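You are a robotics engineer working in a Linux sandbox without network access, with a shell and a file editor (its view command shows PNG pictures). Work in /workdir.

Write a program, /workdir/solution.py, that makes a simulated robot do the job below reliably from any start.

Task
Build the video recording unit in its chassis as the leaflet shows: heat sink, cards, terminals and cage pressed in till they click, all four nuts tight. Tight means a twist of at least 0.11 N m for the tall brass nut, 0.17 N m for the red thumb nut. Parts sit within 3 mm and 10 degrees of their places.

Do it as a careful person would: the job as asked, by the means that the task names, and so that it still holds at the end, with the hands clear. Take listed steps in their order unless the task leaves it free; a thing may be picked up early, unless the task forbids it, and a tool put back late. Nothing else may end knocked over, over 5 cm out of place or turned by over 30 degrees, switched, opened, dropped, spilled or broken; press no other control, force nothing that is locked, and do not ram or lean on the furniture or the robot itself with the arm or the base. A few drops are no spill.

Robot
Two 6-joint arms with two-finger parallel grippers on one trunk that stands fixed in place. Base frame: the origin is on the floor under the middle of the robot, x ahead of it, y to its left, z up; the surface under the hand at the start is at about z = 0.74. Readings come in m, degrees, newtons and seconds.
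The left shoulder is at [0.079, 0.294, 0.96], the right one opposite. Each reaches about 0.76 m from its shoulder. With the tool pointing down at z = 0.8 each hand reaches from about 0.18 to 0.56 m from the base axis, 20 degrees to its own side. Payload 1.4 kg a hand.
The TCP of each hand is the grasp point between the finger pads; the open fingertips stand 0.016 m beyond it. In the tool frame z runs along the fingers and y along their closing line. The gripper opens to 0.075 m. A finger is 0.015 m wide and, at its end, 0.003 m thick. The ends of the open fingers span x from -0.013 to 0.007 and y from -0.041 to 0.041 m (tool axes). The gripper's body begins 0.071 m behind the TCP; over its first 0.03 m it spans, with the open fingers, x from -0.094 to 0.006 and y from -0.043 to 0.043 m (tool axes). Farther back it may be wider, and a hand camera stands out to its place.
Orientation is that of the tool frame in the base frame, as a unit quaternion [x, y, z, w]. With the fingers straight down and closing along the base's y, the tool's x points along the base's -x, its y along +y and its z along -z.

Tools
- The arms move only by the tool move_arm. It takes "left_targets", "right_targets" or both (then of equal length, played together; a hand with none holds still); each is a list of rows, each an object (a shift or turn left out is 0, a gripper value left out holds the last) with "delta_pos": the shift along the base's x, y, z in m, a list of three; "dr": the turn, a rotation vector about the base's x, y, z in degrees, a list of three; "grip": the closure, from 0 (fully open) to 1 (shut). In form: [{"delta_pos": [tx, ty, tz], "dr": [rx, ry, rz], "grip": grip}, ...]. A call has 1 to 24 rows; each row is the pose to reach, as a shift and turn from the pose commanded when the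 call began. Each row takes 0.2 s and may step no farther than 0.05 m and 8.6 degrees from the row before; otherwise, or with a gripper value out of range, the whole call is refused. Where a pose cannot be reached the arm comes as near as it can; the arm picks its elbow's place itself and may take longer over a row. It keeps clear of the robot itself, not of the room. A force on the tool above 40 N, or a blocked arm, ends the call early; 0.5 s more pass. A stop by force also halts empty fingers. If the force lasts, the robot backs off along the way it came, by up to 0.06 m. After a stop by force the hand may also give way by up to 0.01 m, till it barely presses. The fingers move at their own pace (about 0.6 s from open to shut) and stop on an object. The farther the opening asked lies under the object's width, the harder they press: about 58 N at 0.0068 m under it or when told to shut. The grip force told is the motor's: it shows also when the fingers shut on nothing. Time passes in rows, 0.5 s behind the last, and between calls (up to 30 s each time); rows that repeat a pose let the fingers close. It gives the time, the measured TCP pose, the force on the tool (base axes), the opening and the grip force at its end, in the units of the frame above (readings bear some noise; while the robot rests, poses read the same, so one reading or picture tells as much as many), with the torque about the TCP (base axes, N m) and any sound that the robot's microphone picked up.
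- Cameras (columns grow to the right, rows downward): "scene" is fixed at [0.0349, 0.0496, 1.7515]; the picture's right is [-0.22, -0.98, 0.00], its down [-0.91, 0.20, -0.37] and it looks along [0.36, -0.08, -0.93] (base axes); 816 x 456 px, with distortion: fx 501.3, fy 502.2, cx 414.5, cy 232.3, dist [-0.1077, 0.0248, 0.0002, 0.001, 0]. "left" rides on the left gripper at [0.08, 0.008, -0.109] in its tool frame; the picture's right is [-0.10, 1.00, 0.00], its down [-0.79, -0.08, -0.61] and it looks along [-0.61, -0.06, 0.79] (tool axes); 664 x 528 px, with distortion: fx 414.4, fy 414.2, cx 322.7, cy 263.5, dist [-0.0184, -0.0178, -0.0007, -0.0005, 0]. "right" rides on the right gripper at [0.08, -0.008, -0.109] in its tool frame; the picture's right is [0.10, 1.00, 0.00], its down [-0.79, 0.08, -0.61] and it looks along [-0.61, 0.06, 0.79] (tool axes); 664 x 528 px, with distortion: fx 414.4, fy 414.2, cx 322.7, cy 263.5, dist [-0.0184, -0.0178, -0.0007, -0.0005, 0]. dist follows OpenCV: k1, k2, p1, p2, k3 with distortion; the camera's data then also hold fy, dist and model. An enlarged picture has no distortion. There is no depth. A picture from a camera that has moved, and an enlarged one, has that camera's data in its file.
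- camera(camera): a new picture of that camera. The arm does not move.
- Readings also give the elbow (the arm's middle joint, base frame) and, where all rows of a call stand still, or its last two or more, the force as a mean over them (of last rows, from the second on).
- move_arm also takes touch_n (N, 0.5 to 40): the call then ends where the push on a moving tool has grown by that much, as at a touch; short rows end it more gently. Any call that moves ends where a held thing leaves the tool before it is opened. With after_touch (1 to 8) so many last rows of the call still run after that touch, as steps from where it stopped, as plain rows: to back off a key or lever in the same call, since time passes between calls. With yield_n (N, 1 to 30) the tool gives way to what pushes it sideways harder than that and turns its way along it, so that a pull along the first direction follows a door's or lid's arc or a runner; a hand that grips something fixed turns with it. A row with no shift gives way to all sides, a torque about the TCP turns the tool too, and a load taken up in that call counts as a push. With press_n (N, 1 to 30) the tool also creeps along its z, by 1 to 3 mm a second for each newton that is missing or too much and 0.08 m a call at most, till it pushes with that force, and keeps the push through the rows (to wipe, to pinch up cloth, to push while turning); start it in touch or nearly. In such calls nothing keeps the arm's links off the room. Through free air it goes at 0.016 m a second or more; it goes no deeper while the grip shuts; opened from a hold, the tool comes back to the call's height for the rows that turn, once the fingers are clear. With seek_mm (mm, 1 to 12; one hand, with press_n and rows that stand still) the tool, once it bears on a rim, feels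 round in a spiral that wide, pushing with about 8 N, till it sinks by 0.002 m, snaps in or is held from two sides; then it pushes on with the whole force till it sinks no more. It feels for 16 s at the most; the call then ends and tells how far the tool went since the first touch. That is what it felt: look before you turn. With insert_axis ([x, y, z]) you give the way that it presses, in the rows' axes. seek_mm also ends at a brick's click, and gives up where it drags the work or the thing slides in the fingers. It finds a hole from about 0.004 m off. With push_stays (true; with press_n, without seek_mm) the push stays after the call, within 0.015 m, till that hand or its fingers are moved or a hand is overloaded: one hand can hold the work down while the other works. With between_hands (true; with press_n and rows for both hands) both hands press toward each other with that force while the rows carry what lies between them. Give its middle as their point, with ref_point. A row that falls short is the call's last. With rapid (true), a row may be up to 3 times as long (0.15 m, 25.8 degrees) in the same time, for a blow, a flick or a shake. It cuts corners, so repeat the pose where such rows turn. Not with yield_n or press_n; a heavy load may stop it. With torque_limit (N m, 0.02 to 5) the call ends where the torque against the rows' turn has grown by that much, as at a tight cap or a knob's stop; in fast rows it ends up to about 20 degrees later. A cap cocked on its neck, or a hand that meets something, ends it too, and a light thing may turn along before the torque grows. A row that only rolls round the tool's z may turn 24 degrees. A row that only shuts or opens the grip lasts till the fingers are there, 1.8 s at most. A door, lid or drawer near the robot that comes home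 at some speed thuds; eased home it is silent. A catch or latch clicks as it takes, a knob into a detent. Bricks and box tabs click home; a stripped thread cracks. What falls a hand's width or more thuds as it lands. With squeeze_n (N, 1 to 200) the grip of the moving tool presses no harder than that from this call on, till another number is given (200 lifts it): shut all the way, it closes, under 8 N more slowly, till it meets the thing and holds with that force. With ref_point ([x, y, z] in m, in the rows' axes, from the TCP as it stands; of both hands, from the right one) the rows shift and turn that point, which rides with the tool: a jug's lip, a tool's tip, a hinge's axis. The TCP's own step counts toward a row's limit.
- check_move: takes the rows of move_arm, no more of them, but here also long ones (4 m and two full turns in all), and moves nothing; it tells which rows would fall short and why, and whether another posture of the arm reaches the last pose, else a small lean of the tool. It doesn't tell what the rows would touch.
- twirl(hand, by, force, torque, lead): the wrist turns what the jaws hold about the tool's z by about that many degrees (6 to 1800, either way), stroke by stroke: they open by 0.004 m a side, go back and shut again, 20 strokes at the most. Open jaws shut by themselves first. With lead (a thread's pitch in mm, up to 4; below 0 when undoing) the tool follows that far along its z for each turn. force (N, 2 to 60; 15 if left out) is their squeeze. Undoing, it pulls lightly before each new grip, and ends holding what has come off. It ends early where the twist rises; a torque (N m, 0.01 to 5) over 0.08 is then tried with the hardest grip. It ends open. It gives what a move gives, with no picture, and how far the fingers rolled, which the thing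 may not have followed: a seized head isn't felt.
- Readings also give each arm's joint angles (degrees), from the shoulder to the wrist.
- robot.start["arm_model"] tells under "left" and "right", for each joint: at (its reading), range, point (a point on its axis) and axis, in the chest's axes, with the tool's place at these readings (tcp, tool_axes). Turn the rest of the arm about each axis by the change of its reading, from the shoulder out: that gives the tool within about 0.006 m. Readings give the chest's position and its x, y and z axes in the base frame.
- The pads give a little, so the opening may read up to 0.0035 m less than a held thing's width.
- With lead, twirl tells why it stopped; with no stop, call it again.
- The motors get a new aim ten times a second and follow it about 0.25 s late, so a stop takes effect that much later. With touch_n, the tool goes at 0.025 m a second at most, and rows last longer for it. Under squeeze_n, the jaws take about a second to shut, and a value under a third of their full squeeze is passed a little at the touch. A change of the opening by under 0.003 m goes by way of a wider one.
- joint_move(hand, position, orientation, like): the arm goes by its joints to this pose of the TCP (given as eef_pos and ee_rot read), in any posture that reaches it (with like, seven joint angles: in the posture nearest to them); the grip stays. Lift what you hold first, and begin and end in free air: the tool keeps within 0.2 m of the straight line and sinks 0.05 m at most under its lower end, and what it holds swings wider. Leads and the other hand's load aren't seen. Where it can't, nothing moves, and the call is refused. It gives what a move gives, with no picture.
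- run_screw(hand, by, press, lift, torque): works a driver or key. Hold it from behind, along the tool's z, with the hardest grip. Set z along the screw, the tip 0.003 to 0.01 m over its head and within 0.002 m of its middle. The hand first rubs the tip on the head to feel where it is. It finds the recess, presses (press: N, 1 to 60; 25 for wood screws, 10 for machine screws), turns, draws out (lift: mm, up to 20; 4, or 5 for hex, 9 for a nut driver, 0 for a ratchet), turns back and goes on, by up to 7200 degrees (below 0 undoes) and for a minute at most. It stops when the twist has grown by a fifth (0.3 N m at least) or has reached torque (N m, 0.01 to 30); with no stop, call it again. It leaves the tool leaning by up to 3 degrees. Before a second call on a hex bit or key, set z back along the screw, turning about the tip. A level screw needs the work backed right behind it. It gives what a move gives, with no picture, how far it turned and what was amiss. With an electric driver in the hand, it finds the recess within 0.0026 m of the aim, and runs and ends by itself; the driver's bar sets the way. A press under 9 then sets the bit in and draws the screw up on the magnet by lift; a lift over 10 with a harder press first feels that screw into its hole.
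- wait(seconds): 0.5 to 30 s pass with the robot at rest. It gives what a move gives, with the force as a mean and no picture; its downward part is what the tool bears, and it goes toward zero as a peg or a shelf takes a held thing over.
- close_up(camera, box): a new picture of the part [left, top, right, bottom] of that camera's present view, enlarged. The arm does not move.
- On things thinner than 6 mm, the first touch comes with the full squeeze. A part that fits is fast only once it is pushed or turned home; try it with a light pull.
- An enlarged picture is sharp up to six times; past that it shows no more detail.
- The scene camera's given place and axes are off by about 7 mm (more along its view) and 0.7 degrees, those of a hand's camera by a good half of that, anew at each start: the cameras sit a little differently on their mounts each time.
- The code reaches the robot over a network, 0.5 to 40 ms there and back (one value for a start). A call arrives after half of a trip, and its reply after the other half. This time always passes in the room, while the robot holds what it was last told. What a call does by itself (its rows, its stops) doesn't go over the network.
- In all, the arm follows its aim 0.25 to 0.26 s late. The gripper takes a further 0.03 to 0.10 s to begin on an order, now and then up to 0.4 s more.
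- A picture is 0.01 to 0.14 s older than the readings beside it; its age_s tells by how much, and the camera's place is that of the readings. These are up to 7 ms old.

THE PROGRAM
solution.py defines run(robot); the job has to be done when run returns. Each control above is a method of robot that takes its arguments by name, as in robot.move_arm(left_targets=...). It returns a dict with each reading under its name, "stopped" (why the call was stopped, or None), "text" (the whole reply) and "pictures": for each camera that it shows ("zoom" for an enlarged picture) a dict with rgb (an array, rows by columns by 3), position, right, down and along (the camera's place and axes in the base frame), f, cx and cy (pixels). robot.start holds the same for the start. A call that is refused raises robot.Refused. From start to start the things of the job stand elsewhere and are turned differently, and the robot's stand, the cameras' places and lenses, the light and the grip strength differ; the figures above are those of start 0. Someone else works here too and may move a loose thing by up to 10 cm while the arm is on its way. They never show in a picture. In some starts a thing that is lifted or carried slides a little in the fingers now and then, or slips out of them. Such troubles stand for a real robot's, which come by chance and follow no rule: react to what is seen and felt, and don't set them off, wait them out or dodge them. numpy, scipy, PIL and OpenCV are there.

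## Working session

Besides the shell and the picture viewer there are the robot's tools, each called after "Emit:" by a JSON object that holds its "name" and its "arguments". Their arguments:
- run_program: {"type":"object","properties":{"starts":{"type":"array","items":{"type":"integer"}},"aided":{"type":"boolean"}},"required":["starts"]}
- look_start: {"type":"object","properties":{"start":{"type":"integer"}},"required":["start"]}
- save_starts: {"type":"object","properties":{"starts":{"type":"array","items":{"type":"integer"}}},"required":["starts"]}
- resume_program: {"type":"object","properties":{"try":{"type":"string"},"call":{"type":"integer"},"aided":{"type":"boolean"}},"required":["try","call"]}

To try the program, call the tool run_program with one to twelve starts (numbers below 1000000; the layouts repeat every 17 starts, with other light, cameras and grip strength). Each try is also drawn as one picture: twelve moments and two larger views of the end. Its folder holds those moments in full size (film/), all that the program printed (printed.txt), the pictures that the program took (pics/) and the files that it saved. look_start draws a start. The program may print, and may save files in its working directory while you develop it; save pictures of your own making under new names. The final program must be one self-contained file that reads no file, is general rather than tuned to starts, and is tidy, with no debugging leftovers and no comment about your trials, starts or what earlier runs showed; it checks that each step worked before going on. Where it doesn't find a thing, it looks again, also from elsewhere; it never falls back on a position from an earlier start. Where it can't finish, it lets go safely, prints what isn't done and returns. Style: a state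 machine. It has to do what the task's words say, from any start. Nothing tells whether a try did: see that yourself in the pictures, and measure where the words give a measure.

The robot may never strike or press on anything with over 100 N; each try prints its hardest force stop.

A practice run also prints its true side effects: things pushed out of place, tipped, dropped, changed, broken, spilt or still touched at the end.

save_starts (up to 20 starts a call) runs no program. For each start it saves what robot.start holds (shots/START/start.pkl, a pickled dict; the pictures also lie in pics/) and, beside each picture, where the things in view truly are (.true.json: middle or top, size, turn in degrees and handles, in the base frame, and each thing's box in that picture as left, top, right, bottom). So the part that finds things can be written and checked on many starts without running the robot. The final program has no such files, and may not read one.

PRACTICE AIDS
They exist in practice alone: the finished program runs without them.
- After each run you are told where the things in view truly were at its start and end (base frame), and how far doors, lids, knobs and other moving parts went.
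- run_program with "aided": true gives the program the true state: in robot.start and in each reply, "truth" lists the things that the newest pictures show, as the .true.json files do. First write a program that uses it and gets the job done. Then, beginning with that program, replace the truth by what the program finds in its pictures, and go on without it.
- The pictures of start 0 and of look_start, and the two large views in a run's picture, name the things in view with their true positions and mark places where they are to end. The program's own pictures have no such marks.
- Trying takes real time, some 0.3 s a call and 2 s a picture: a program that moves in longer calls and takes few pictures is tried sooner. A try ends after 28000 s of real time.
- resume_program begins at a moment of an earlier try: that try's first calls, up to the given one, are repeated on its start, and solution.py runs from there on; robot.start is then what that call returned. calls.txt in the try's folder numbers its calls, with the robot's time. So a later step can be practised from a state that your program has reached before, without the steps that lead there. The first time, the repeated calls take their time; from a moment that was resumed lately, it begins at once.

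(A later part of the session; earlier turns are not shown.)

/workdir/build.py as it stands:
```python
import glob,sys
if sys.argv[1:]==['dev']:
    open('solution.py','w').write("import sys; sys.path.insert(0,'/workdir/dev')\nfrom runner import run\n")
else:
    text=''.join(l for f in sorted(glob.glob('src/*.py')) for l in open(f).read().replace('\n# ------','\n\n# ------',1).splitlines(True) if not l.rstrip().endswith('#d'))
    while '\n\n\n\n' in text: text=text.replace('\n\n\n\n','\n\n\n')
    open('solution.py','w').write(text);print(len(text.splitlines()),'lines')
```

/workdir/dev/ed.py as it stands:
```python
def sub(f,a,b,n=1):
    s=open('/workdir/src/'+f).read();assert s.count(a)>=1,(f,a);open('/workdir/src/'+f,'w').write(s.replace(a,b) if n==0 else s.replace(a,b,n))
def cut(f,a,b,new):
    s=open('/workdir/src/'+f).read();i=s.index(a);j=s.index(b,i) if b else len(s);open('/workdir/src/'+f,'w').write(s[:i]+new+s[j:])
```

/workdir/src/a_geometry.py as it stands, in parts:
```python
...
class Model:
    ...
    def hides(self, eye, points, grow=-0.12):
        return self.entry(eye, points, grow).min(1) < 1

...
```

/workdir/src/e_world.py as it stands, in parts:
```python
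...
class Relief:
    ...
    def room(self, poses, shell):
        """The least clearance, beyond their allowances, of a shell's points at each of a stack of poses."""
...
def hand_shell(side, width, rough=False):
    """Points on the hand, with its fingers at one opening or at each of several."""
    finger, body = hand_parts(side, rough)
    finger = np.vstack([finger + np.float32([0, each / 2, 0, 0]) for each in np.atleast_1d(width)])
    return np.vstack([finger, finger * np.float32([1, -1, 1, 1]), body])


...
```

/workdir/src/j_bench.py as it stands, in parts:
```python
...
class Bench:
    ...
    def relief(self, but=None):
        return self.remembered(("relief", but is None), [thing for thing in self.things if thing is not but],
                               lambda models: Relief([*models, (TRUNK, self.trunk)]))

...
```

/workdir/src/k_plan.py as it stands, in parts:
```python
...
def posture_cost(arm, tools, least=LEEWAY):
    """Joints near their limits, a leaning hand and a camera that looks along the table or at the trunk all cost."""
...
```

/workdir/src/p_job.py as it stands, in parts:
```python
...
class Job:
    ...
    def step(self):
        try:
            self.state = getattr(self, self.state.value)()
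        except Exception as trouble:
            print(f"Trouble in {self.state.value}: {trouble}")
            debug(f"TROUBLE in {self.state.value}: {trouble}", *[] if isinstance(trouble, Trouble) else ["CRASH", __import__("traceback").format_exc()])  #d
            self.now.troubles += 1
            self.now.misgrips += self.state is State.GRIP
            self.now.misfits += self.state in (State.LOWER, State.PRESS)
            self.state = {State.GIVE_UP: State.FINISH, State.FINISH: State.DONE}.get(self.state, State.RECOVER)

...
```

```bash
cd /workdir; cat src/k_plan.py
```

```text
# ---------------------------------------------------------------------------------------------- choosing grasps

# Where each part may be gripped: closing axis, the box between the two faces, and what such a grip costs extra.
HANDLES = {
    "board": [(1, (-12, 6), (-30, -18), (2, 14.7), 0), (0, (-12, 6), (-30, -18), (2, 14.7), 0.5),
              (1, (-12, 12), (37.8, 46.2), (2, 8.6), 7), (0, (-42.2, -33.8), (-16, 16), (2, 8.7), 7)],
    "brass nut": [(1, (-0.5, 0.5), (-8, 8), (13.5, 21.5), 0)],
    "red nut": [(1, (-0.5, 0.5), (-12, 12), (5.5, 13.5), 0)],
    "coin cell": [(1, (-7.5, 7.5), (-1.6, 1.6), (2, 19), 0)],
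    "heat sink": [(1, (-16, 16), (-16, 16), (0, 18.3), 0), (0, (-16, 16), (-16, 16), (0, 18.3), 0.7)],
    "power card": [(1, (-8, 8), (-5, 5), (10.8, 28.8), 0), (0, (-21, 21), (-1, 1), (0, 32), 0.5)],
    "memory card": [(1, (-1, 1), (-27, 27), (0, 28), 0.5), (0, (-2.2, 2.2), (-12, 12), (10, 25), 0)],
    "terminal": [(1, (-5, 5), (-12, 12), (6, 18), 0), (0, (-5, 5), (-12, 12), (6, 18), 0)],
    "fan": [(1, (-5, 5), (-20, 20), (0, 40), 0), (0, (-5, 5), (-20, 20), (0, 40), 0.5)],
    "filter": [(1, (-1.5, 1.5), (-20, 20), (0, 56), 0.5), (0, (-1.5, 1.5), (-15, 15), (42, 56), 0)],
    "cage": [(1, (-22, 22), (-1.9, 1.9), (20, 40), 0), (1, (-20, 20), (-27, 27), (5, 22), 2)],
    "disk": [(1, (-25, 25), (-7.5, 7.5), (40, 70), 0)],
    "lid": [(0, (-14, 14), (-24, 24), (66, 83), 0)]}
# More handles, for parts that lie awkwardly.
SPARE_HANDLES = {
    "brass nut": [(2, (-4, 4), (-4, 4), (0, 22), 2)], "red nut": [(2, (-4, 4), (-4, 4), (0, 14), 2)],
    "coin cell": [(0, (-10, 10), (-1.6, 1.6), (9.5, 10.5), 2)], "heat sink": [(2, (-16, 16), (-16, 16), (0, 18.3), 1)],
    "power card": [(2, (-12, 12), (-1, 1), (0, 32), 1)], "memory card": [(2, (-1, 1), (-14, 14), (0, 28), 1)],
    "terminal": [(2, (-3, 3), (-11, 11), (0, 18), 1)], "filter": [(2, (-1.5, 1.5), (-14, 14), (0, 56), 1)],
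    "disk": [(2, (-25, 25), (-7.5, 7.5), (0, 70), 2), (1, (20, 50), (-7.5, 7.5), (40, 70), 2)]}
# The axes that may point up when a part is laid down on the way, and the holders that keep it upright.
RESTS = {"board": [Z], "brass nut": [Z, X, -Z], "red nut": [Z, X, -Z], "coin cell": [Y], "heat sink": [Z, X, Y],
         "power card": [Y], "memory card": [X], "terminal": [Z, X, Y], "fan": [Z, X], "filter": [X], "cage": [Z, Y],
         "disk": [X], "lid": [Z]}
STANDS = {"power card": ["power card"], "memory card": ["memory card"], "coin cell": ["coin cell"], "filter": ["filter"],
          "disk": ["disk a", "disk b"]}
LEAST_ROOM, REGRASP = 0.2, 6.0
# The levels of the fingertips on the lid's ribs, the middle of those ribs and the point between the lid's holes.
LID_GRIPS, LID_RIBS, LID_HOLES = (69.0, 71.5), at(0, 0, 76), at(0, POSTS[0][1], SHOULDER_Z - LID_Z)


class Grips:
    """Tool poses in a part's frame, with their widths and costs. Those of a group have the same orientation.
    Bold grips are more, and they make do with narrower margins."""

    def __init__(self, kind, bold, poses, width, cost, group):
        self.poses, self.width, self.cost, self.group = map(np.array, (poses, width, cost, group))
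        self.first = np.flatnonzero(np.diff(self.group, prepend=-1))
        self.bold, self.release_gap, self.leeway = (True, 0.2, 1.0) if bold else (False, 0.8, LEEWAY)
        self.pick_gap = 6.0 if kind == "lid" else 1.5 if bold else 3.0

    def least(self, values):
        return np.minimum.reduceat(values, self.first)

    def shell(self, side, width, rough):
        return hand_shell(side, width, rough) * np.float32([1, 1, 1, 0.35 if self.bold else 1])


@functools.lru_cache(2)
def grips_of(kind, bold=False):
    """All ways to lay the finger pads on a handle. A wide patch of contact is cheap
    if it lies near the part's middle and well inside the pads."""
    rows, depths, ample = [], (3, 4.5) * bold + (6, 8, 10, 12.5, 15, 18, 22, 27), 5.2 if "nut" in kind else 3.6
    for axis, *ranges, extra in HANDLES[kind] + SPARE_HANDLES.get(kind, []) * bold:
        closing, start = np.eye(3)[axis], -Z if axis < 2 else X
        face = np.array(list(itertools.product(*([np.mean(r)] if k == axis else np.linspace(*r, int(np.ptp(r)) + 1)
                                                 for k, r in enumerate(ranges)))))
        middle = face.mean(0)
        for sign, turn in itertools.product((1, -1), range(0, 360, 3 if axis < 2 else 9)):
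            z = spin(turn * closing) @ start
            if z[2] > -0.4 and kind in ALWAYS_UPRIGHT or turn and kind == "coin cell" and axis == 1:
                continue
            R = np.array([np.cross(sign * closing, z), sign * closing, z]).T
            local = (face - middle) @ R
            places = np.array([(x, 0, local[:, 2].min() + depth - 16) for depth in depths for x in (-6, -3, 0, 3, 6, 10, 14)])
            if kind == "lid":
                lowest = ((places[:, None] + FINGER_TIP) @ R[2]).min(1) + middle[2]
                places = np.vstack([places + (level - lowest[:, None]) * R[2] for level in LID_GRIPS])[::2]
            x, z = (local[:, k] - places[:, k, None] for k in (0, 2))
            inside = np.min([FINGER_FRONT - x, 16 - z, 0.755 * (x - FINGER[0][1] - 0.87 * (z - 16)), z + 13.5], 0)
            on, margin = inside > 1.5 - 0.9 * bold, np.sort(inside, 1)[:, -min(8, len(face) // 2)]
            count = np.maximum(on.sum(1), 1)
            centre = on @ face / count[:, None]
            spread = np.sqrt(np.maximum(on @ (face ** 2).sum(1) / count - (centre ** 2).sum(1), 1e-6))
            off, rim = np.linalg.norm(np.cross(centre - middle, start), axis=1), np.abs((on * x).sum(1) / count + 2)
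            cost = (2.6 / spread) ** 2 + (off / 7) ** 2 + (rim / 9) ** 2 + (np.maximum(ample - margin, 0) / 1.3) ** 2
            group = rows[-1][3] + 1 if rows else 0
            rows += [(pose(middle + R @ p, R), np.ptp(ranges[axis]), extra + c, group) for p, c in zip(places, cost) if c < 4.5 + 5.5 * bold]
    return Grips(kind, bold, *zip(*rows))


def twins(kind, T):
    """The poses in which a part looks just as at T. The side that is up counts as its top."""
    middle = MODELS[kind].middle
    if kind not in ROUND:
        poses = np.array([T @ pose(middle - S @ middle, S) for S in SYMMETRIES.get(kind, HALF_TURN[:1])])
        return poses[poses[:, 2, 2] > poses[:, 2, 2].max() - 0.4]
    poses = np.array([T @ turned(HERE, a * ROUND[kind], middle) for a in range(360)])
    if kind == "coin cell":
        return poses[::3]
    if abs(T[2, 2]) > 0.94:
        return poses[::10]
    level = np.abs(poses[:180, 2, 1]).argmin()
    return poses[(level + np.add.outer((0, 180), (0, -12, 12, -24, 24, -36, 36)).ravel()) % 360]


def like(kind, T, other):
    """The pose nearest to another one in which a part looks just as at T."""
    if kind not in ROUND:
        return min(twins(kind, T), key=lambda twin: gap(twin, other)[1])
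    middle, axis, now = MODELS[kind].middle, T[:3, :3] @ ROUND[kind], other[:3, :3] @ ROUND[kind]
    R = spin(swing(now, axis if axis @ now > 0 or kind != "coin cell" else -axis)) @ other[:3, :3]
    return pose(apply(T, middle) - R @ middle, R)


def slack(poses, point, tilts, lifts=(0,), axes=(X, Y)):
    """The poses, also tilted about a point and raised, and what each of these departures costs (a column)."""
    turns = [0 * X] + [sign * a * axis for a in tilts for axis in axes for sign in (1, -1)]
    ways = list(itertools.product(poses, turns, lifts))
    return (np.array([shifted(turned(T, turn, point), lift * Z) for T, turn, lift in ways]),
            np.array([[0.7 * np.linalg.norm(turn) + 0.6 * lift] for _, turn, lift in ways]))


def behind_trunk(arm, tools):
    """Whether the trunk stands between the hand's camera and the fingertips."""
    tools = arm.kit @ tools
    eye, tip = (tools @ arm.mount)[..., :3, 3] + 20 * Z, tools[..., :3, 3]
    return (eye[..., 0] < TRUNK_EDGE[0]) & (np.cross(tip - eye, at(TRUNK_EDGE[0], 0, TRUNK_EDGE[1] + 5) - eye)[..., 1] < 0)


def posture_cost(arm, tools, least=LEEWAY):
    """Joints near their limits, a leaning hand and a camera that looks along the table or at the trunk all cost."""
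    spare = arm.reach(tools)
    lean, sight = (np.degrees(np.arccos(np.clip(-tools[..., 2, :3] @ axis, -1, 1))) for axis in (Z, arm.mount[:3, 2]))
    cost = (np.maximum(12 - spare, 0) / 5.5) ** 2 + (lean / 60) ** 2 + (np.maximum(sight - 55, 0) / 16) ** 2
    cost += 4 * np.maximum(LEEWAY - spare, 0) + 4 * behind_trunk(arm, tools)
    return np.where((spare > least) & (lean < 70), cost, np.inf)


def room_cost(room):
    return np.where(room > LEAST_ROOM, (np.maximum(3 - room, 0) / 1.4) ** 2, np.inf)


class Site:
    """What it costs an arm to hold a part at any of some poses, and lift above them, with each grip.
    The costs start as lower bounds."""

    def __init__(self, arm, relief, grips, poses, gap_, wanted=True, extra=0.0, lift=0.0):
        self.arm, self.relief, self.grips, self.poses, self.gap = arm, relief, grips, poses, gap_
        self.base = np.full((len(poses), len(grips.cost)), np.inf)
        for row, T, more in zip(self.base, poses, np.broadcast_to(extra, self.base.shape)):
            tools = T @ grips.poses[grips.first]
            slope = np.degrees(np.arcsin(np.abs(tools[:, 2, 1]).clip(0, 1)))
            rough = np.where((slope < 32) & (leeway(arm.readings(tools)) > -6) & (tools[:, 2, 2] < -0.3), (slope / 16) ** 2, np.inf)
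            some = np.flatnonzero(np.isfinite(rough[grips.group]) & wanted)
            row[some] = posture_cost(arm, T @ grips.poses[some], grips.leeway) + rough[grips.group[some]] + more[some]
            if lift:
                row[some] += np.clip(1 - arm.reach(shifted(T, lift * Z) @ grips.poses[some]), 0, 12)
        self.cost, self.sure = self.base.copy(), ~np.isfinite(self.base)
        self.measure(*np.nonzero(~self.sure), True)

    def measure(self, k, i, rough=False):
        for width in np.unique(self.grips.width[i]):
            some = (self.grips.width[i] == width) & ~self.sure[k, i]
            a, b = k[some], i[some]
            room = self.relief.room(self.poses[a] @ self.grips.poses[b], self.grips.shell(self.arm.side, width + 2 * self.gap, rough))
            self.cost[a, b] = self.base[a, b] + room_cost(room)
            self.sure[a, b] = not rough


class InHand:
    """Stands for the site where a part was taken: only the grips nearest to the one that holds it are open."""

    def __init__(self, arm, grips):
        self.grips, self.poses = grips, [HERE]
        self.cost = np.full((1, len(grips.cost)), np.inf)
        self.sure = np.ones(self.cost.shape, bool)
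        if arm.load:
            tools = np.array([inv(T) @ arm.T for T in twins(arm.load.kind, arm.T @ arm.load.T)])[:, None, :3]
            apart = (((tools - grips.poses[:, :3]) * (30, 30, 30, 1)) ** 2).sum((2, 3))
            self.cost[0, apart.argmin(1)[apart.min(1) < apart.min() + 4]] = 0

    def measure(self, k, i):
        pass


def cheapest(sites, extra=0.0, bound=np.inf):
    """The cheapest grip that serves at all the sites: its cost, its number and the part's pose at each site."""
    for batch in range(20, 400, 10):
        total = sites[0].grips.cost + extra + sum(site.cost.min(0) for site in sites)
        best = np.argsort(total)[:batch]
        best = best[total[best] < bound]
        choices = [site.cost[:, best].argmin(0) for site in sites]
        sure = np.all([site.sure[k, best] for site, k in zip(sites, choices)], 0)
        if not len(best):
            break
        n = sure.argmax()
        if sure[n] and total[best[n]] < total[best[0]] + 0.3:
            return total[best[n]], best[n], [site.poses[k[n]] for site, k in zip(sites, choices)]
        for site, k in zip(sites, choices):
            site.measure(k, best)
    return np.inf, None, None


def on_ground(model, R):
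    """The pose with that orientation in which the part touches z = 0 with its middle over the origin."""
    return pose(-(R @ model.middle) * (1, 1, 0) - (model.corners @ R[2]).min() * Z, R)


def free_places(relief, corners, hollow, rng):
    """Frames on level ground, spread over the table, in which the outline of some corners meets nothing.
    A hollow part may stand over low things."""
    level = np.min([ground(FIELD + 9 * d) for d in (X, -X, Y, -Y)], 0)
    blocked = (relief.height(FIELD, 5) > level + 0.5) | (FIELD[..., 0] < TABLE_FRONT + 15) | (FIELD[..., 0] > MAT[0][1] + 20)
    blocked = blocked + 1e4 * (relief.height(FIELD, 5) > 45)
    reach = int(np.linalg.norm(corners[:, :2], axis=1).max() / FIELD_CELL) + 1
    places = []
    for R in (spin(a * Z) for a in range(0, 360, 15)):
        foot = np.zeros((2 * reach + 1,) * 2, np.float32)
        outline = cv2.convexHull(np.round((corners @ R.T)[:, 1::-1] / FIELD_CELL + reach).astype(np.int32))
        cv2.drawContours(foot, [outline], 0, 1e-4 if hollow else 1, -1)
        cv2.drawContours(foot, [outline], 0, 1, 1)
        free = cv2.filter2D(np.pad(np.float32(blocked), 1, constant_values=1), -1, foot, borderType=cv2.BORDER_REPLICATE)[1:-1, 1:-1] < 0.5
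        margin = np.minimum(cv2.distanceTransform(np.uint8(free), cv2.DIST_L2, 3), 4)[free]
        spots = FIELD[free][np.argsort(rng.random(len(margin)) - margin)]
        spots = spots[np.unique(np.floor(spots[:, 0] / 25) * 100 + np.floor(spots[:, 1] / 25), return_index=True)[1]]
        places += [pose(spot + ground(spot) * Z, R) for spot in spots]
    return rng.permutation(np.reshape(places, (-1, 4, 4)))


class Rest:
    """One way of putting a part down, and the places (frames on the ground) where there is room for it."""

    def __init__(self, kind, relief, rng, up=None, holder=None):
        model, R = MODELS[kind], np.eye(3) if holder else spin(swing(up, Z))
        self.model, self.holder, self.T = model, holder, on_ground(model, R)
        angles = np.array([(0, 0, 0)] + [a * axis for axis in (X, Y) for a in (-6, -3, 3, 6)], float)
        angles = angles[:1] if model.radius > 45 else angles * (0.7 if holder else 1)
        self.leans = np.array([on_ground(model, spin(a) @ R) for a in angles])
        self.leans[:, :2, 3] *= not holder
        self.lean_costs = (np.linalg.norm(angles, axis=1, keepdims=True) / (3 if holder else 5)) ** 2
        if holder:
            self.places = np.array([pose((*HOLDERS[holder][0], 0), R) for R in HALF_TURN])
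            if (relief.height(self.places[:1, :3, 3]) > 1).any():
                self.places = self.places[:0]
            return
        self.places = free_places(relief, apply(self.T, model.corners), kind == "lid", rng)[:450]

    def ground_costs(self, grips):
        """For each grip: what the ground and the part itself make it cost to take the part up, and to put it down."""
        costs = []
        for T in self.leans:
            tools, cost = T @ grips.poses, np.full(len(grips.cost), np.inf)
            for width in np.unique(grips.width):
                some = (grips.width == width) & (np.abs(tools[:, 2, 1]) < 0.02) & (tools[:, 2, 2] < -0.3)
                shell = grips.shell("left", width, True)
                cost[some] = room_cost((tools[some, 2, :3] @ shell[:, :3].T - shell[:, 3]).min(1) + tools[some, 2, 3])
            costs.append(cost)
        up, relief = np.full(len(grips.cost), np.inf), Relief([(self.model, self.T)], alone=True)
        for width, rough in itertools.product(np.unique(grips.width), (True, False)):
            some = (grips.width == width) & np.isfinite(costs[0] if rough else up)
            up[some] = room_cost(relief.room(self.T @ grips.poses[some], grips.shell("left", width + 2 * grips.pick_gap, rough)))
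        return up, np.min(costs + self.lean_costs, 0)

    def place_costs(self, arm, relief, grips, useful):
        """Rough costs for each place and each useful group of grips."""
        costs = np.full((len(self.places), len(grips.first)), np.inf)
        tools = self.places[:, None] @ self.T @ grips.poses[grips.first[useful]]
        some = posture_cost(arm, tools)
        free = np.isfinite(some)
        tools = tools[free]
        tools[:, 2, 3] += 6
        some[free] += np.where(relief.room(tools, hand_shell(arm.side, 30, True)[::5]) > 0, 0, np.inf)
        costs[:, useful] = some
        return costs


class Move:
    """An arm takes a part at start, with the tool at pick, and holds it with the tool at grip (both in the part's
    frame). It carries the part to end: its seat, a holder or the ground. Let go there, the part comes to rest."""

    def __init__(self, side, grips, number, thing, start, end, onto, rest):
        self.side, self.grip, self.width = side, grips.poses[number], grips.width[number]
        self.start, self.end, self.onto, self.rest = like(thing.kind, thing.T, start), end, onto, rest
        self.pick = inv(self.start) @ start @ self.grip

    def turn_back(self, load, origin):
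        """Makes this a move that returns a held part to where it was taken."""
        holders = [name for name in STANDS.get(load.kind, ()) if np.linalg.norm(origin[:2, 3] - HOLDERS[name][0]) < 5]
        self.grip, self.end, self.rest, self.onto = inv(load.T), origin, origin, (holders + ["ground"])[0]


def rests_of(kind, before, relief, rng):
    """The ways to put a part down. The holder that it stood in before is none of them."""
    rests = [Rest(kind, relief, rng, up=up) for up in RESTS[kind]]
    rests += [Rest(kind, before, rng, holder=name) for name in STANDS.get(kind, ())]
    return [rest for rest in rests if len(rest.places)]


def plan(bench, arms, thing, seat, prices, rng):
    """The next move that brings a part toward its seat. prices: extra costs for each arm, a regrasp and a direct move."""
    least, move = plan_with(grips_of(thing.kind), bench, arms, thing, seat, prices, rng)
    if least > 20:
        cost, other = plan_with(grips_of(thing.kind, True), bench, arms, thing, seat, prices, rng)
        if cost + 7 < least:
            return cost + 7, other
    return least, move


def plan_with(grips, bench, arms, thing, goal, prices, rng):
    kind, relief, loose = thing.kind, bench.relief(thing), grips.bold and goal.fastening != "thread"
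    if kind == "lid":
        starts, askew = slack([thing.T], apply(thing.T, LID_RIBS), (4, 8, 12, 16) * loose, axes=[thing.T[:3, 1]])
    else:
        starts, askew = slack(twins(kind, thing.T), thing.middle, (4,) * loose)
    goals, awry = slack(twins(kind, pose(goal.place)), goal.place + LID_HOLES * (kind == "lid"), (3,) * loose,
                        (0, min(goal.depth - 2.5, 6))[:1 + (loose and not goal.fastening)])
    if kind == "memory card":
        awry = awry + (np.maximum(np.degrees(np.arccos(-grips.poses[:, 2, 2].clip(-1, 1))) - 38, 0) / 6) ** 2
    pick = {side: Site(arm, bench.relief(), grips, starts, grips.pick_gap, extra=prices[side] + askew)
            if thing in bench.things else InHand(arm, grips) for side, arm in arms.items()}
    seat = {side: Site(arm, relief, grips, goals, grips.release_gap, extra=awry, lift=goal.headroom) for side, arm in arms.items()}
    least, move = np.inf, None
    for side in arms:
        cost, number, poses = cheapest([pick[side], seat[side]], prices["direct"], least)
        if cost < least:
            least, move = cost, Move(side, grips, number, thing, *poses, "seat", pose(goal.place))
    debug(f"  direct {least:.1f}; pick", [round(cheapest([s])[0], 1) for s in pick.values()], "seat", [round(cheapest([s])[0], 1) for s in seat.values()])  #d
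    step = prices["regrasp"]
    if least < step + 3:
        return least, move
    rests = rests_of(kind, bench.relief(), relief, rng)
    grounds = [rest.ground_costs(grips) for rest in rests]
    tables = [{side: rest.place_costs(arm, relief, grips, np.isfinite(grips.least(down))) for side, arm in arms.items()}
              for rest, (_, down) in zip(rests, grounds)]

    def over_places(table, costs):
        return np.min([(table[side] + grips.least(grips.cost + costs[side])).min(1) for side in arms], 0)

    onward = {side: np.full(len(grips.cost), np.inf) for side in arms}
    for again in range(3):
        ahead = [over_places(table, {side: up + np.minimum(seat[side].cost.min(0), onward[side]) for side in arms})
                 for table, (up, _) in zip(tables, grounds)]
        for side in arms if again < 2 and rests else ():
            onward[side] = step + prices["delay"] + np.min([down + (table[side] + value[:, None]).min(0)[grips.group]
                                              for table, value, (_, down) in zip(tables, ahead, grounds)], 0)
    offers = sorted((total, n, j) for n, (table, value, (_, down)) in enumerate(zip(tables, ahead, grounds))
                    for j, total in enumerate(step + value + over_places(table, {s: down + pick[s].cost.min(0) for s in arms})))
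    good = 0
    for total, n, j in offers[:70]:
        if total > least - 0.5 or good >= 12:
            break
        rest, (up, down) = rests[n], grounds[n]
        place, first, then = rest.places[j], (np.inf, None), np.inf
        for side, arm in arms.items():
            site = Site(arm, relief, grips, place @ rest.leans, grips.pick_gap, np.isfinite(down + pick[side].cost.min(0)), rest.lean_costs)
            cost, number, poses = cheapest([pick[side], site], bound=min(first[0], least - step))
            if cost < first[0]:
                first = cost, Move(side, grips, number, thing, *poses, rest.holder or "ground", place @ rest.T)
        for side, arm in arms.items() if first[1] else ():
            site = Site(arm, relief, grips, (place @ rest.T)[None], grips.pick_gap, np.isfinite(up), 0.5 * (side != first[1].side))
            then = min(then, cheapest([site, seat[side]], up, then)[0])
            then = min(then, cheapest([site], up + onward[side], then)[0])
        good += np.isfinite(then)
        if first[0] + step + then < least:
            least, move = first[0] + step + then, first[1]
    return least, move
```

```bash
cd /workdir; sed -n '/^class Solid/,$p' src/a_geometry.py; cat src/h_sight.py
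```

```text
class Solid:
    """A convex piece of a model, with the lines on it that a camera may see."""

    def __init__(self, corners, colour, lines=(), barrel=None):
        self.corners = np.array(corners, float)
        self.colour = colour
        self.lines = [np.array(line, float) for line in lines]
        self.barrel = barrel
        planes = ConvexHull(self.corners).equations
        self.planes = planes[np.sort(np.unique(planes.round(5) + 0.0, axis=0, return_index=True)[1])]

    def depth(self, points):
        """Signed distance of points from the solid, negative inside."""
        return (points @ self.planes[:, :3].T + self.planes[:, 3]).max(-1)

    def moved(self, T):
        return Solid(apply(T, self.corners), self.colour, [apply(T, line) for line in self.lines],
                     self.barrel and (apply(T, self.barrel[0]), self.barrel[1]))

    def ridges(self):
        """The straight edges of the hull."""
        on = np.abs(self.corners @ self.planes[:, :3].T + self.planes[:, 3]) < 1e-3
        return [self.corners[[i, j]] for i, j in itertools.combinations(range(len(on)), 2)
                if (on[i] & on[j]).sum() >= 2]


def box(x, y, z, colour, drawn=True):
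    corners = np.array(list(itertools.product(x, y, z)), float)
    lines = [corners[[i, i + bit]] for i in range(8) for bit in (1, 2, 4) if not i & bit]
    return Solid(corners, colour, lines if drawn else ())


def span(middle, length):
    return middle - length / 2, middle + length / 2


def ring(centre, radius, axis=2, count=32):
    a = np.linspace(0, 2 * np.pi, count + 1)
    return np.asarray(centre) + radius * np.roll(np.c_[0 * a, np.cos(a), np.sin(a)], axis, 1)


def barrel(foot, radius, length, colour, axis=2):
    ends = np.array([foot, foot + length * np.eye(3)[axis]], float)
    corners = np.vstack([ring(e, radius, axis, 12)[:-1] for e in ends])
    return Solid(corners, colour, [ring(e, radius, axis) for e in ends], (ends, radius))


def patch(x, y, z):
    """The outline of an upright or level rectangle; one of the three ranges is a single number."""
    corners = np.array(list(itertools.product(*map(np.atleast_1d, (x, y, z)))), float)
    return corners[[0, 1, 3, 2, 0]]


def socket(middle, opening, z, wall, chamfer, colour):
    """Four walls round an opening whose mouth is chamfered."""
    section = [(0, z[0]), (wall, z[0]), (wall, z[1]), (chamfer, z[1]), (0, z[1] - chamfer)]
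    solids = []
    for axis, sign in itertools.product((0, 1), (-1, 1)):
        def rail(out, height, extra):
            ends = np.tile([*middle, height], (2, 1)).astype(float)
            ends[:, axis] += sign * (opening[axis] / 2 + out)
            ends[:, 1 - axis] += span(0, opening[1 - axis] + 2 * extra)
            return ends

        lines = [rail(out, height, out) for out, height in section]
        lines += [np.array([lines[1][axis ^ (sign > 0)], lines[2][axis ^ (sign > 0)]])]
        solids.append(Solid(np.vstack([rail(*s, wall) for s in section]), colour, lines))
    return solids


def along(lines, step):
    """Evenly spaced points on polylines, with their tangents."""
    points, tangents = [np.zeros((0, 3))], [np.zeros((0, 3))]
    for line in lines:
        d = np.diff(line, axis=0)
        length = np.linalg.norm(d, axis=1)
        run = np.r_[0, np.cumsum(length)]
        count = max(int(round(run[-1] / step)), 1 if len(line) == 2 else 8)
        s = (np.arange(count) + 0.5) / count * run[-1]
        k = np.searchsorted(run, s) - 1
        tangents.append(d[k] / length[k, None])
        points.append(line[k] + tangents[-1] * (s - run[k])[:, None])
    return np.vstack(points), np.vstack(tangents)


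class Model:
    """A rigid thing made of convex solids, with marks (polylines) drawn and paints (solids) laid on it."""

    def __init__(self, solids, marks=(), step=1.5, halo=0.8, paints=()):
        self.solids, self.step, self.halo, self.paints = solids, step, halo, paints
        self.planes = np.vstack([s.planes for s in solids]).astype(np.float32)
        self.first = np.cumsum([0] + [len(s.planes) for s in solids])[:-1]
        self.corners = np.vstack([s.corners for s in solids])
        self.low, self.high = self.corners.min(0), self.corners.max(0)
        self.middle = (self.low + self.high) / 2
        self.radius = float(np.linalg.norm(self.corners - self.middle, axis=1).max())
        self.marks = marks
        self._edges = None

    def skin(self):
        """Points along all ridges."""
        return np.vstack([self.corners, along([r for s in self.solids for r in s.ridges()], 4.0)[0]])

    def balls(self):
        """The middle and the radius of each solid."""
        middles = [(s.corners.min(0) + s.corners.max(0)) / 2 for s in self.solids]
        return np.array(middles), np.array([np.linalg.norm(s.corners - m, axis=1).max() for s, m in zip(self.solids, middles)])

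    def depths(self, points):
        points = np.asarray(points, np.float32)
        return np.maximum.reduceat(points @ self.planes[:, :3].T + self.planes[:, 3], self.first, axis=1)

    def depth(self, points):
        return self.depths(points).min(1)

    def edges(self):
        """Points and tangents on the creases, colour borders and marks."""
        if self._edges is None:
            p, t = along([line for s in self.solids for line in s.lines], self.step)
            u = np.cross(t, np.where(np.abs(t[:, 2:]) > 0.9, X, Z))
            u /= np.linalg.norm(u, axis=1, keepdims=True)
            v = np.cross(t, u)
            colours = np.unique([s.colour for s in self.solids], return_inverse=True)[1]
            around = []
            for a, b in ((1, 1), (1, -1), (-1, -1), (-1, 1)):
                d = self.depths(p + 0.45 * (a * u + b * v))
                around.append(np.where(d.min(1) < 0, colours[d.argmin(1)], -1))
            around = np.array(around)
            flush = ((around == np.roll(around, 1, 0)).sum(0) == 2) & ((around < 0).sum(0) == 2)
            keep = (around < 0).any(0) & ~flush
            keep &= self._first_of_its_place(p)
            mp, mt = along(self.marks, self.step)
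            self._edges = np.vstack([p[keep], mp]), np.vstack([t[keep], mt])
        return self._edges

    @staticmethod
    def _first_of_its_place(points):
        keep = np.zeros(len(points), bool)
        keep[np.unique(points.round(1) + 0.0, axis=0, return_index=True)[1]] = True
        return keep

    def outline(self, eye):
        """The edges, with the flanks of round solids as seen from the eye (model frame)."""
        lines = []
        for s in self.solids:
            if s.barrel:
                ends, radius = s.barrel
                side = radius * unit(np.cross(ends[1] - ends[0], eye - ends[0]))
                lines += [ends + side, ends - side]
        p, t = along(lines, self.step)
        return np.vstack([self.edges()[0], p]), np.vstack([self.edges()[1], t])

    def entry(self, eye, points, grow=0.0):
        """For each ray from the eye to a point and each solid: the share of the way at which it enters (or inf)."""
        start = (self.planes[:, :3] @ eye + self.planes[:, 3] - grow).astype(np.float32)
        rate = np.asarray(points - eye, np.float32) @ self.planes[:, :3].T
        with np.errstate(divide="ignore", invalid="ignore"):
            cross = -start / rate
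        enter = np.maximum.reduceat(np.where(rate < 0, cross, 0), self.first, axis=1)
        leave = np.minimum.reduceat(np.where(rate >= 0, cross, np.inf), self.first, axis=1)
        return np.where(enter < leave, enter, np.inf)

    def hides(self, eye, points, grow=-0.12):
        return self.entry(eye, points, grow).min(1) < 1

    def colours_seen(self, eye, points):
        """The colour at which each ray from the eye through a point meets the model; empty where it misses."""
        entries = self.entry(eye, points)
        share = entries.min(1)
        names = np.array([s.colour for s in self.solids], "U8")[entries.argmin(1)]
        hits = eye + np.minimum(share, 9)[:, None] * (points - eye)
        for paint in self.paints:
            names[paint.depth(hits) < 0] = paint.colour
        return np.where(np.isfinite(share), names, "")

# ------------------------------------------------------------------------------------------- sightings of the kit

FINGER_BOX = [175, 150, 495, 404]
KIT_FOUND = 0.42


def find_kit(view):
    """The pose of the mat with the chassis in a picture of the scene camera (base frame)."""
    grid = [pose(KIT_NEAR + (x, y, 0), spin(a * Z)) for x in range(-120, 121, 60) for y in range(-150, 151, 60)
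            for a in (-4, 0, 4)]
    starts = [pose(view.on_level(view.pixels(T[:3, 3]), KIT_NEAR[2]), T[:3, :3])
              for _, T in slide(KIT, view, grid, 36, 4, most=500)[:5]]
    return max((fit(KIT, [view], T, trust((20, 20, 8), (0.7, 0.7, 4)), (5, 3, 2)) for T in starts), key=lambda f: f.score)


def measure_mount(arm):
    """Learns how the hand's camera truly sits, from the outline of the fingers at two openings."""
    eye, found = arm.told_mount[:3, 3], None
    for opening in (22, WIDEST):
        arm.open(opening)
        view = View(arm.robot.close_up(camera=arm.side, box=FINGER_BOX)["pictures"]["zoom"], arm.told_mount)
        model = finger_outlines(arm.width)
        model.middle = np.zeros(3)
        if found is None:
            starts = slide(model, view, [pose(d * arm.told_mount[:3, 2]) for d in range(-12, 13, 3)], 14, 0.6)[:4]
            found = max((fit(model, [view], T, trust(5, 0.4), (1.5, 1, 0.6, 0.4, 0.25), about=eye, anchor=HERE)
                         for _, T in starts), key=lambda f: f.score)
        else:
            found = fit(model, [view], found.T, found.info, (1, 0.6, 0.4, 0.25), about=apply(found.T, eye))
    arm.mount = inv(found.T) @ arm.told_mount
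    return found.score


def register(arm, views, covers, model=KIT):
    """Corrects the arm's calibration by the fixed things in pictures taken from one pose. Gives the fit's score."""
    arm.local = HERE
    T = arm.T
    for view in views[::-1]:
        view.T = T @ arm.mount
    eye, sight, covers = view.T[:3, 3], view.T[:3, 2], [*arm.cover(), *covers]
    doubt = arm.calibration.doubt(arm.q)
    prior = np.linalg.inv(6 * doubt)
    turn = np.sqrt(np.trace(doubt[3:, 3:]) / 3)
    shift = np.hypot(np.sqrt(np.trace(doubt[:3, :3]) / 3), 4 * turn)
    best = fit(model, views, HERE, prior, (1.6, 1, 0.6, 0.4), covers, T[:3, 3], most=300) if shift < 3 else Fit(HERE)
    if best.score < KIT_FOUND + 0.08 and (shift > 3 or best.count > 150):
        turns, depths = (step * np.arange(-n, n + 1) for step, n in ((2.5, min(int(1.8 * turn), 6)), (18, int(shift > 7))))
        poses = [shifted(turned(HERE, a * sight, eye), d * sight) for a in turns for d in depths]
        for _, start in slide(model, view, poses, np.clip(5 * shift, 28, 85), 3, covers, 200)[:4]:
            found = fit(model, views, start, prior / 6, (4, 2.5, 1.5, 1, 0.6, 0.4), covers, T[:3, 3], HERE, 300)
            best = max(best, found, key=lambda f: f.score)
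            if best.score > KIT_FOUND + 0.15:
                break
    true = inv(best.T) @ T
    miss = difference(true, T)
    odd = miss @ np.linalg.solve(doubt, miss) > 60
    debug(f"  register {best.score:.2f} n{best.count} shift {shift:.1f} miss {miss.round(1)}", "ODD" * int(odd))  #d
    wild = arm.known and np.linalg.norm(miss[3:]) > 9
    if wild or best.score < KIT_FOUND + 0.1 * odd or best.count < (250 if odd or shift > 5 else 60):
        return 0.0
    arm.calibration.learn(arm.q, true, best.seen)
    modelled = arm.calibration.tool(arm.q)
    rest = np.linalg.solve(best.seen + np.linalg.inv(UNEXPLAINED), best.seen @ difference(true, modelled))
    arm.local = shifted(turned(HERE, rest[3:], modelled[:3, 3]), rest[:3])
    for view in views:
        view.T = arm.T @ arm.mount
    return best.score


def chassis_vantage(arm, relief, earlier, rng):
    """A tool pose from which the camera sees much of the kit, with a posture unlike the earlier ones."""
    targets = rng.uniform((-70, -40, 0), (0, 70, 0), (900, 3))
    poses = vantages(arm, targets, (240, 360), rng, 48)[:150]
    poses = poses[relief.room(poses, arm.shell()) > TRANSIT_ROOM]
    if not len(poses):
        raise Trouble("no place to look at the kit from")
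    q = arm.readings(poses)
    novelty = np.min([np.linalg.norm(q - other, axis=1) for other in earlier] + [np.full(len(q), 45)], 0)
    return poses[np.argmax(in_picture(arm, poses, KIT.edges()[0][::15]).mean(1) * novelty)]
```

```bash
cd /workdir; cat > tmp/p42.py <<'E'
from ed import *
sub('a_geometry.py','''    def depths(self, points):
        points = np.asarray(points, np.float32)
        return np.maximum.reduceat(points @ self.planes[:, :3].T + self.planes[:, 3], self.first, axis=1)
''','''    def batches(self, vectors):
        """The products of some vectors with the normals of all faces, a few at a time to keep the arrays small."""
        for some in np.array_split(np.asarray(vectors, np.float32), 1 + len(vectors) * len(self.planes) // 250000):
            yield some @ self.planes[:, :3].T

    def depths(self, points):
        return np.vstack([np.maximum.reduceat(out + self.planes[:, 3], self.first, axis=1) for out in self.batches(points)])
''')
cut('a_geometry.py','''        rate = np.asarray(points - eye, np.float32) @''','''    def hides(''','''        shares = []
        for rate in self.batches(points - eye):
            with np.errstate(divide="ignore", invalid="ignore"):
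                cross = -start / rate
            enter = np.maximum.reduceat(np.where(rate < 0, cross, 0), self.first, axis=1)
            leave = np.minimum.reduceat(np.where(rate >= 0, cross, np.inf), self.first, axis=1)
            shares.append(np.where(enter < leave, enter, np.inf))
        return np.vstack(shares)

''')
cut('k_plan.py','''        tools = self.places[:, None] @ self.T @ grips.poses[grips.first[useful]]''','''class Move:''','''        for k in range(0, len(self.places), 50):
            tools = self.places[k:k + 50, None] @ self.T @ grips.poses[grips.first[useful]]
            some = posture_cost(arm, tools)
            free = np.isfinite(some)
            tools = tools[free]
            tools[:, 2, 3] += 6
            some[free] += np.where(relief.room(tools, hand_shell(arm.side, 30, True)[::5]) > 0, 0, np.inf)
            costs[k:k + 50, useful] = some
        return costs


''')
E
PYTHONPATH=dev python tmp/p42.py; python build.py dev; python tmp/mem.py 030_start85 | awk '{k=$1" "$2; if ($1=="plan"|| NR<9 || NR>68) print}'
```

```text
import rss 45 anon 18 hwm 45
loaded rss 88 anon 42 hwm 88
find_kit               held    1 ->    9 peak   27  2.8s rss 122 anon 72 hwm 122
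plan board             held    0 ->   47 peak   67  2.6s rss 180 anon 129 hwm 180
vantage                held   47 ->   67 peak   88  0.2s rss 201 anon 150 hwm 201
side                   held   67 ->   67 peak   71  0.1s rss 201 anon 150 hwm 201
stroke                 held   67 ->   68 peak   72  3.1s rss 201 anon 150 hwm 201
 recognise             held   70 ->   86 peak  107  3.0s rss 228 anon 175 hwm 228
plan brass nut         held   18 ->   59 peak   90  5.2s rss 199 anon 146 hwm 228
plan brass nut         held   19 ->   60 peak   90  4.5s rss 199 anon 146 hwm 228
plan coin cell         held   19 ->   58 peak   78  1.5s rss 193 anon 140 hwm 228
plan heat sink         held   18 ->   61 peak   81  3.1s rss 202 anon 149 hwm 228
plan power card        held   21 ->   65 peak   85  2.4s rss 210 anon 157 hwm 228
plan memory card       held   28 ->   69 peak   90  3.0s rss 216 anon 163 hwm 228
plan terminal          held   32 ->   74 peak  147  88.2s rss 282 anon 227 hwm 282
plan terminal          held   33 ->   74 peak  125  4.6s rss 258 anon 202 hwm 282
plan terminal          held   33 ->   74 peak   95  0.6s rss 235 anon 179 hwm 282
plan fan               held   33 ->   72 peak   92  3.4s rss 232 anon 177 hwm 282
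plan fan               held   27 ->   69 peak  120  3.9s rss 255 anon 200 hwm 282
plan fan               held   28 ->   69 peak   89  0.8s rss 230 anon 174 hwm 282
plan filter            held   28 ->   68 peak   88  2.6s rss 227 anon 172 hwm 282
plan cage              held   26 ->   67 peak   88  2.4s rss 226 anon 171 hwm 282
plan disk              held   24 ->   63 peak   84  1.5s rss 224 anon 169 hwm 282
plan disk              held   25 ->   66 peak   86  0.3s rss 224 anon 169 hwm 282
plan lid               held   25 ->   64 peak  106  1.6s rss 245 anon 190 hwm 282
plan lid               held   24 ->   65 peak  107  1.1s rss 242 anon 187 hwm 282
plan red nut           held   24 ->   65 peak   97  6.1s rss 235 anon 180 hwm 282
plan red nut           held   21 ->   62 peak   94  3.6s rss 230 anon 175 hwm 282
 register              held   63 ->   68 peak  109  1.2s rss 245 anon 189 hwm 282
```

```bash
cd /workdir; for r in runs/031_start1*; do echo "$(basename $r): $(cat $r/printed.txt | sed 's/Trouble in //' | sort | uniq -c | tr -s ' ' | tr '\n' ';')"; done; echo; for r in runs/030_start*; do echo "$(basename $r): $(awk '$3=="=="{s=$4} /TROUBLE/{$2="";sub("TROUBLE in ","");printf "[%s]%s;",s,$0}' $r/debug.txt)"; done
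```

```text
031_start102:  1 The unit is built.;
031_start103:  1 The unit is built.; 2 carry: the arm was stopped on its way; 1 lower: the red nut does not go in; 1 release: something is in the hand's way;
031_start104:  1 The unit is built.; 1 grip: the fingers did not close on the power card; 3 lower: the brass nut does not go in;
031_start105:  1 The unit is built.; 3 align: something is in the hand's way; 2 grip: the fingers did not close on the power card; 8 lower: the disk does not go in; 1 lower: the lid does not go in;
031_start106:  1 The unit is built.; 1 grip: the fingers did not get round the part; 3 lower: the disk does not go in;
031_start107:  1 The unit is built.;
031_start108:  1 The unit is built.; 1 grip: the fingers did not get round the part;
031_start109: 
031_start110:  1 Not done: lid, red nut, red nut; 5 align: something is in the hand's way; 1 lower: the brass nut does not go in;
031_start111:  1 The unit is built.; 3 grip: the fingers did not get round the part;
031_start112:  1 The unit is built.; 2 grip: the fingers did not get round the part;
031_start113:  1 The unit is built.; 1 grip: the fingers did not get round the part; 1 press: the terminal does not click;

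030_start100: 
030_start101: 
030_start85: 
030_start86: [lid]955  carry: the arm was stopped on its way;[lid]967  align: the arm was stopped;[lid]985  release: something is in the hand's way;
030_start87: [brass]380  lower: the brass nut does not go in;[brass]399  lower: the brass nut does not go in;[brass]415  lower: the brass nut does not go in;[disk]1016  lower: the disk does not go in;[disk]1040  lower: the disk does not go in;[lid]1147  grip: the arm was stopped;
030_start88: [power]444  grip: the fingers did not close on the power card;[red]961  lower: the red nut does not go in;[red]981  lower: the red nut does not go in;[red]1005  lower: the red nut does not go in;[red]1054  lower: the red nut does not go in;
030_start91: [terminal]548  approach: the arm was stopped on its way;[disk]795  lower: the disk does not go in;
030_start93: [memory]605  press: the memory card does not click;[terminal]702  press: the terminal does not click;[terminal]730  press: the terminal does not click;[terminal]761  press: the terminal does not click;
030_start96: [disk]846  lower: the disk does not go in;[disk]863  lower: the disk does not go in;
030_start97: [disk]799  lower: the disk does not go in;
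030_start98: [fan]669  approach: the arm was stopped on its way;
030_start99: [disk]777  carry: the arm was stopped on its way;[disk]811  lower: the disk does not go in;
```

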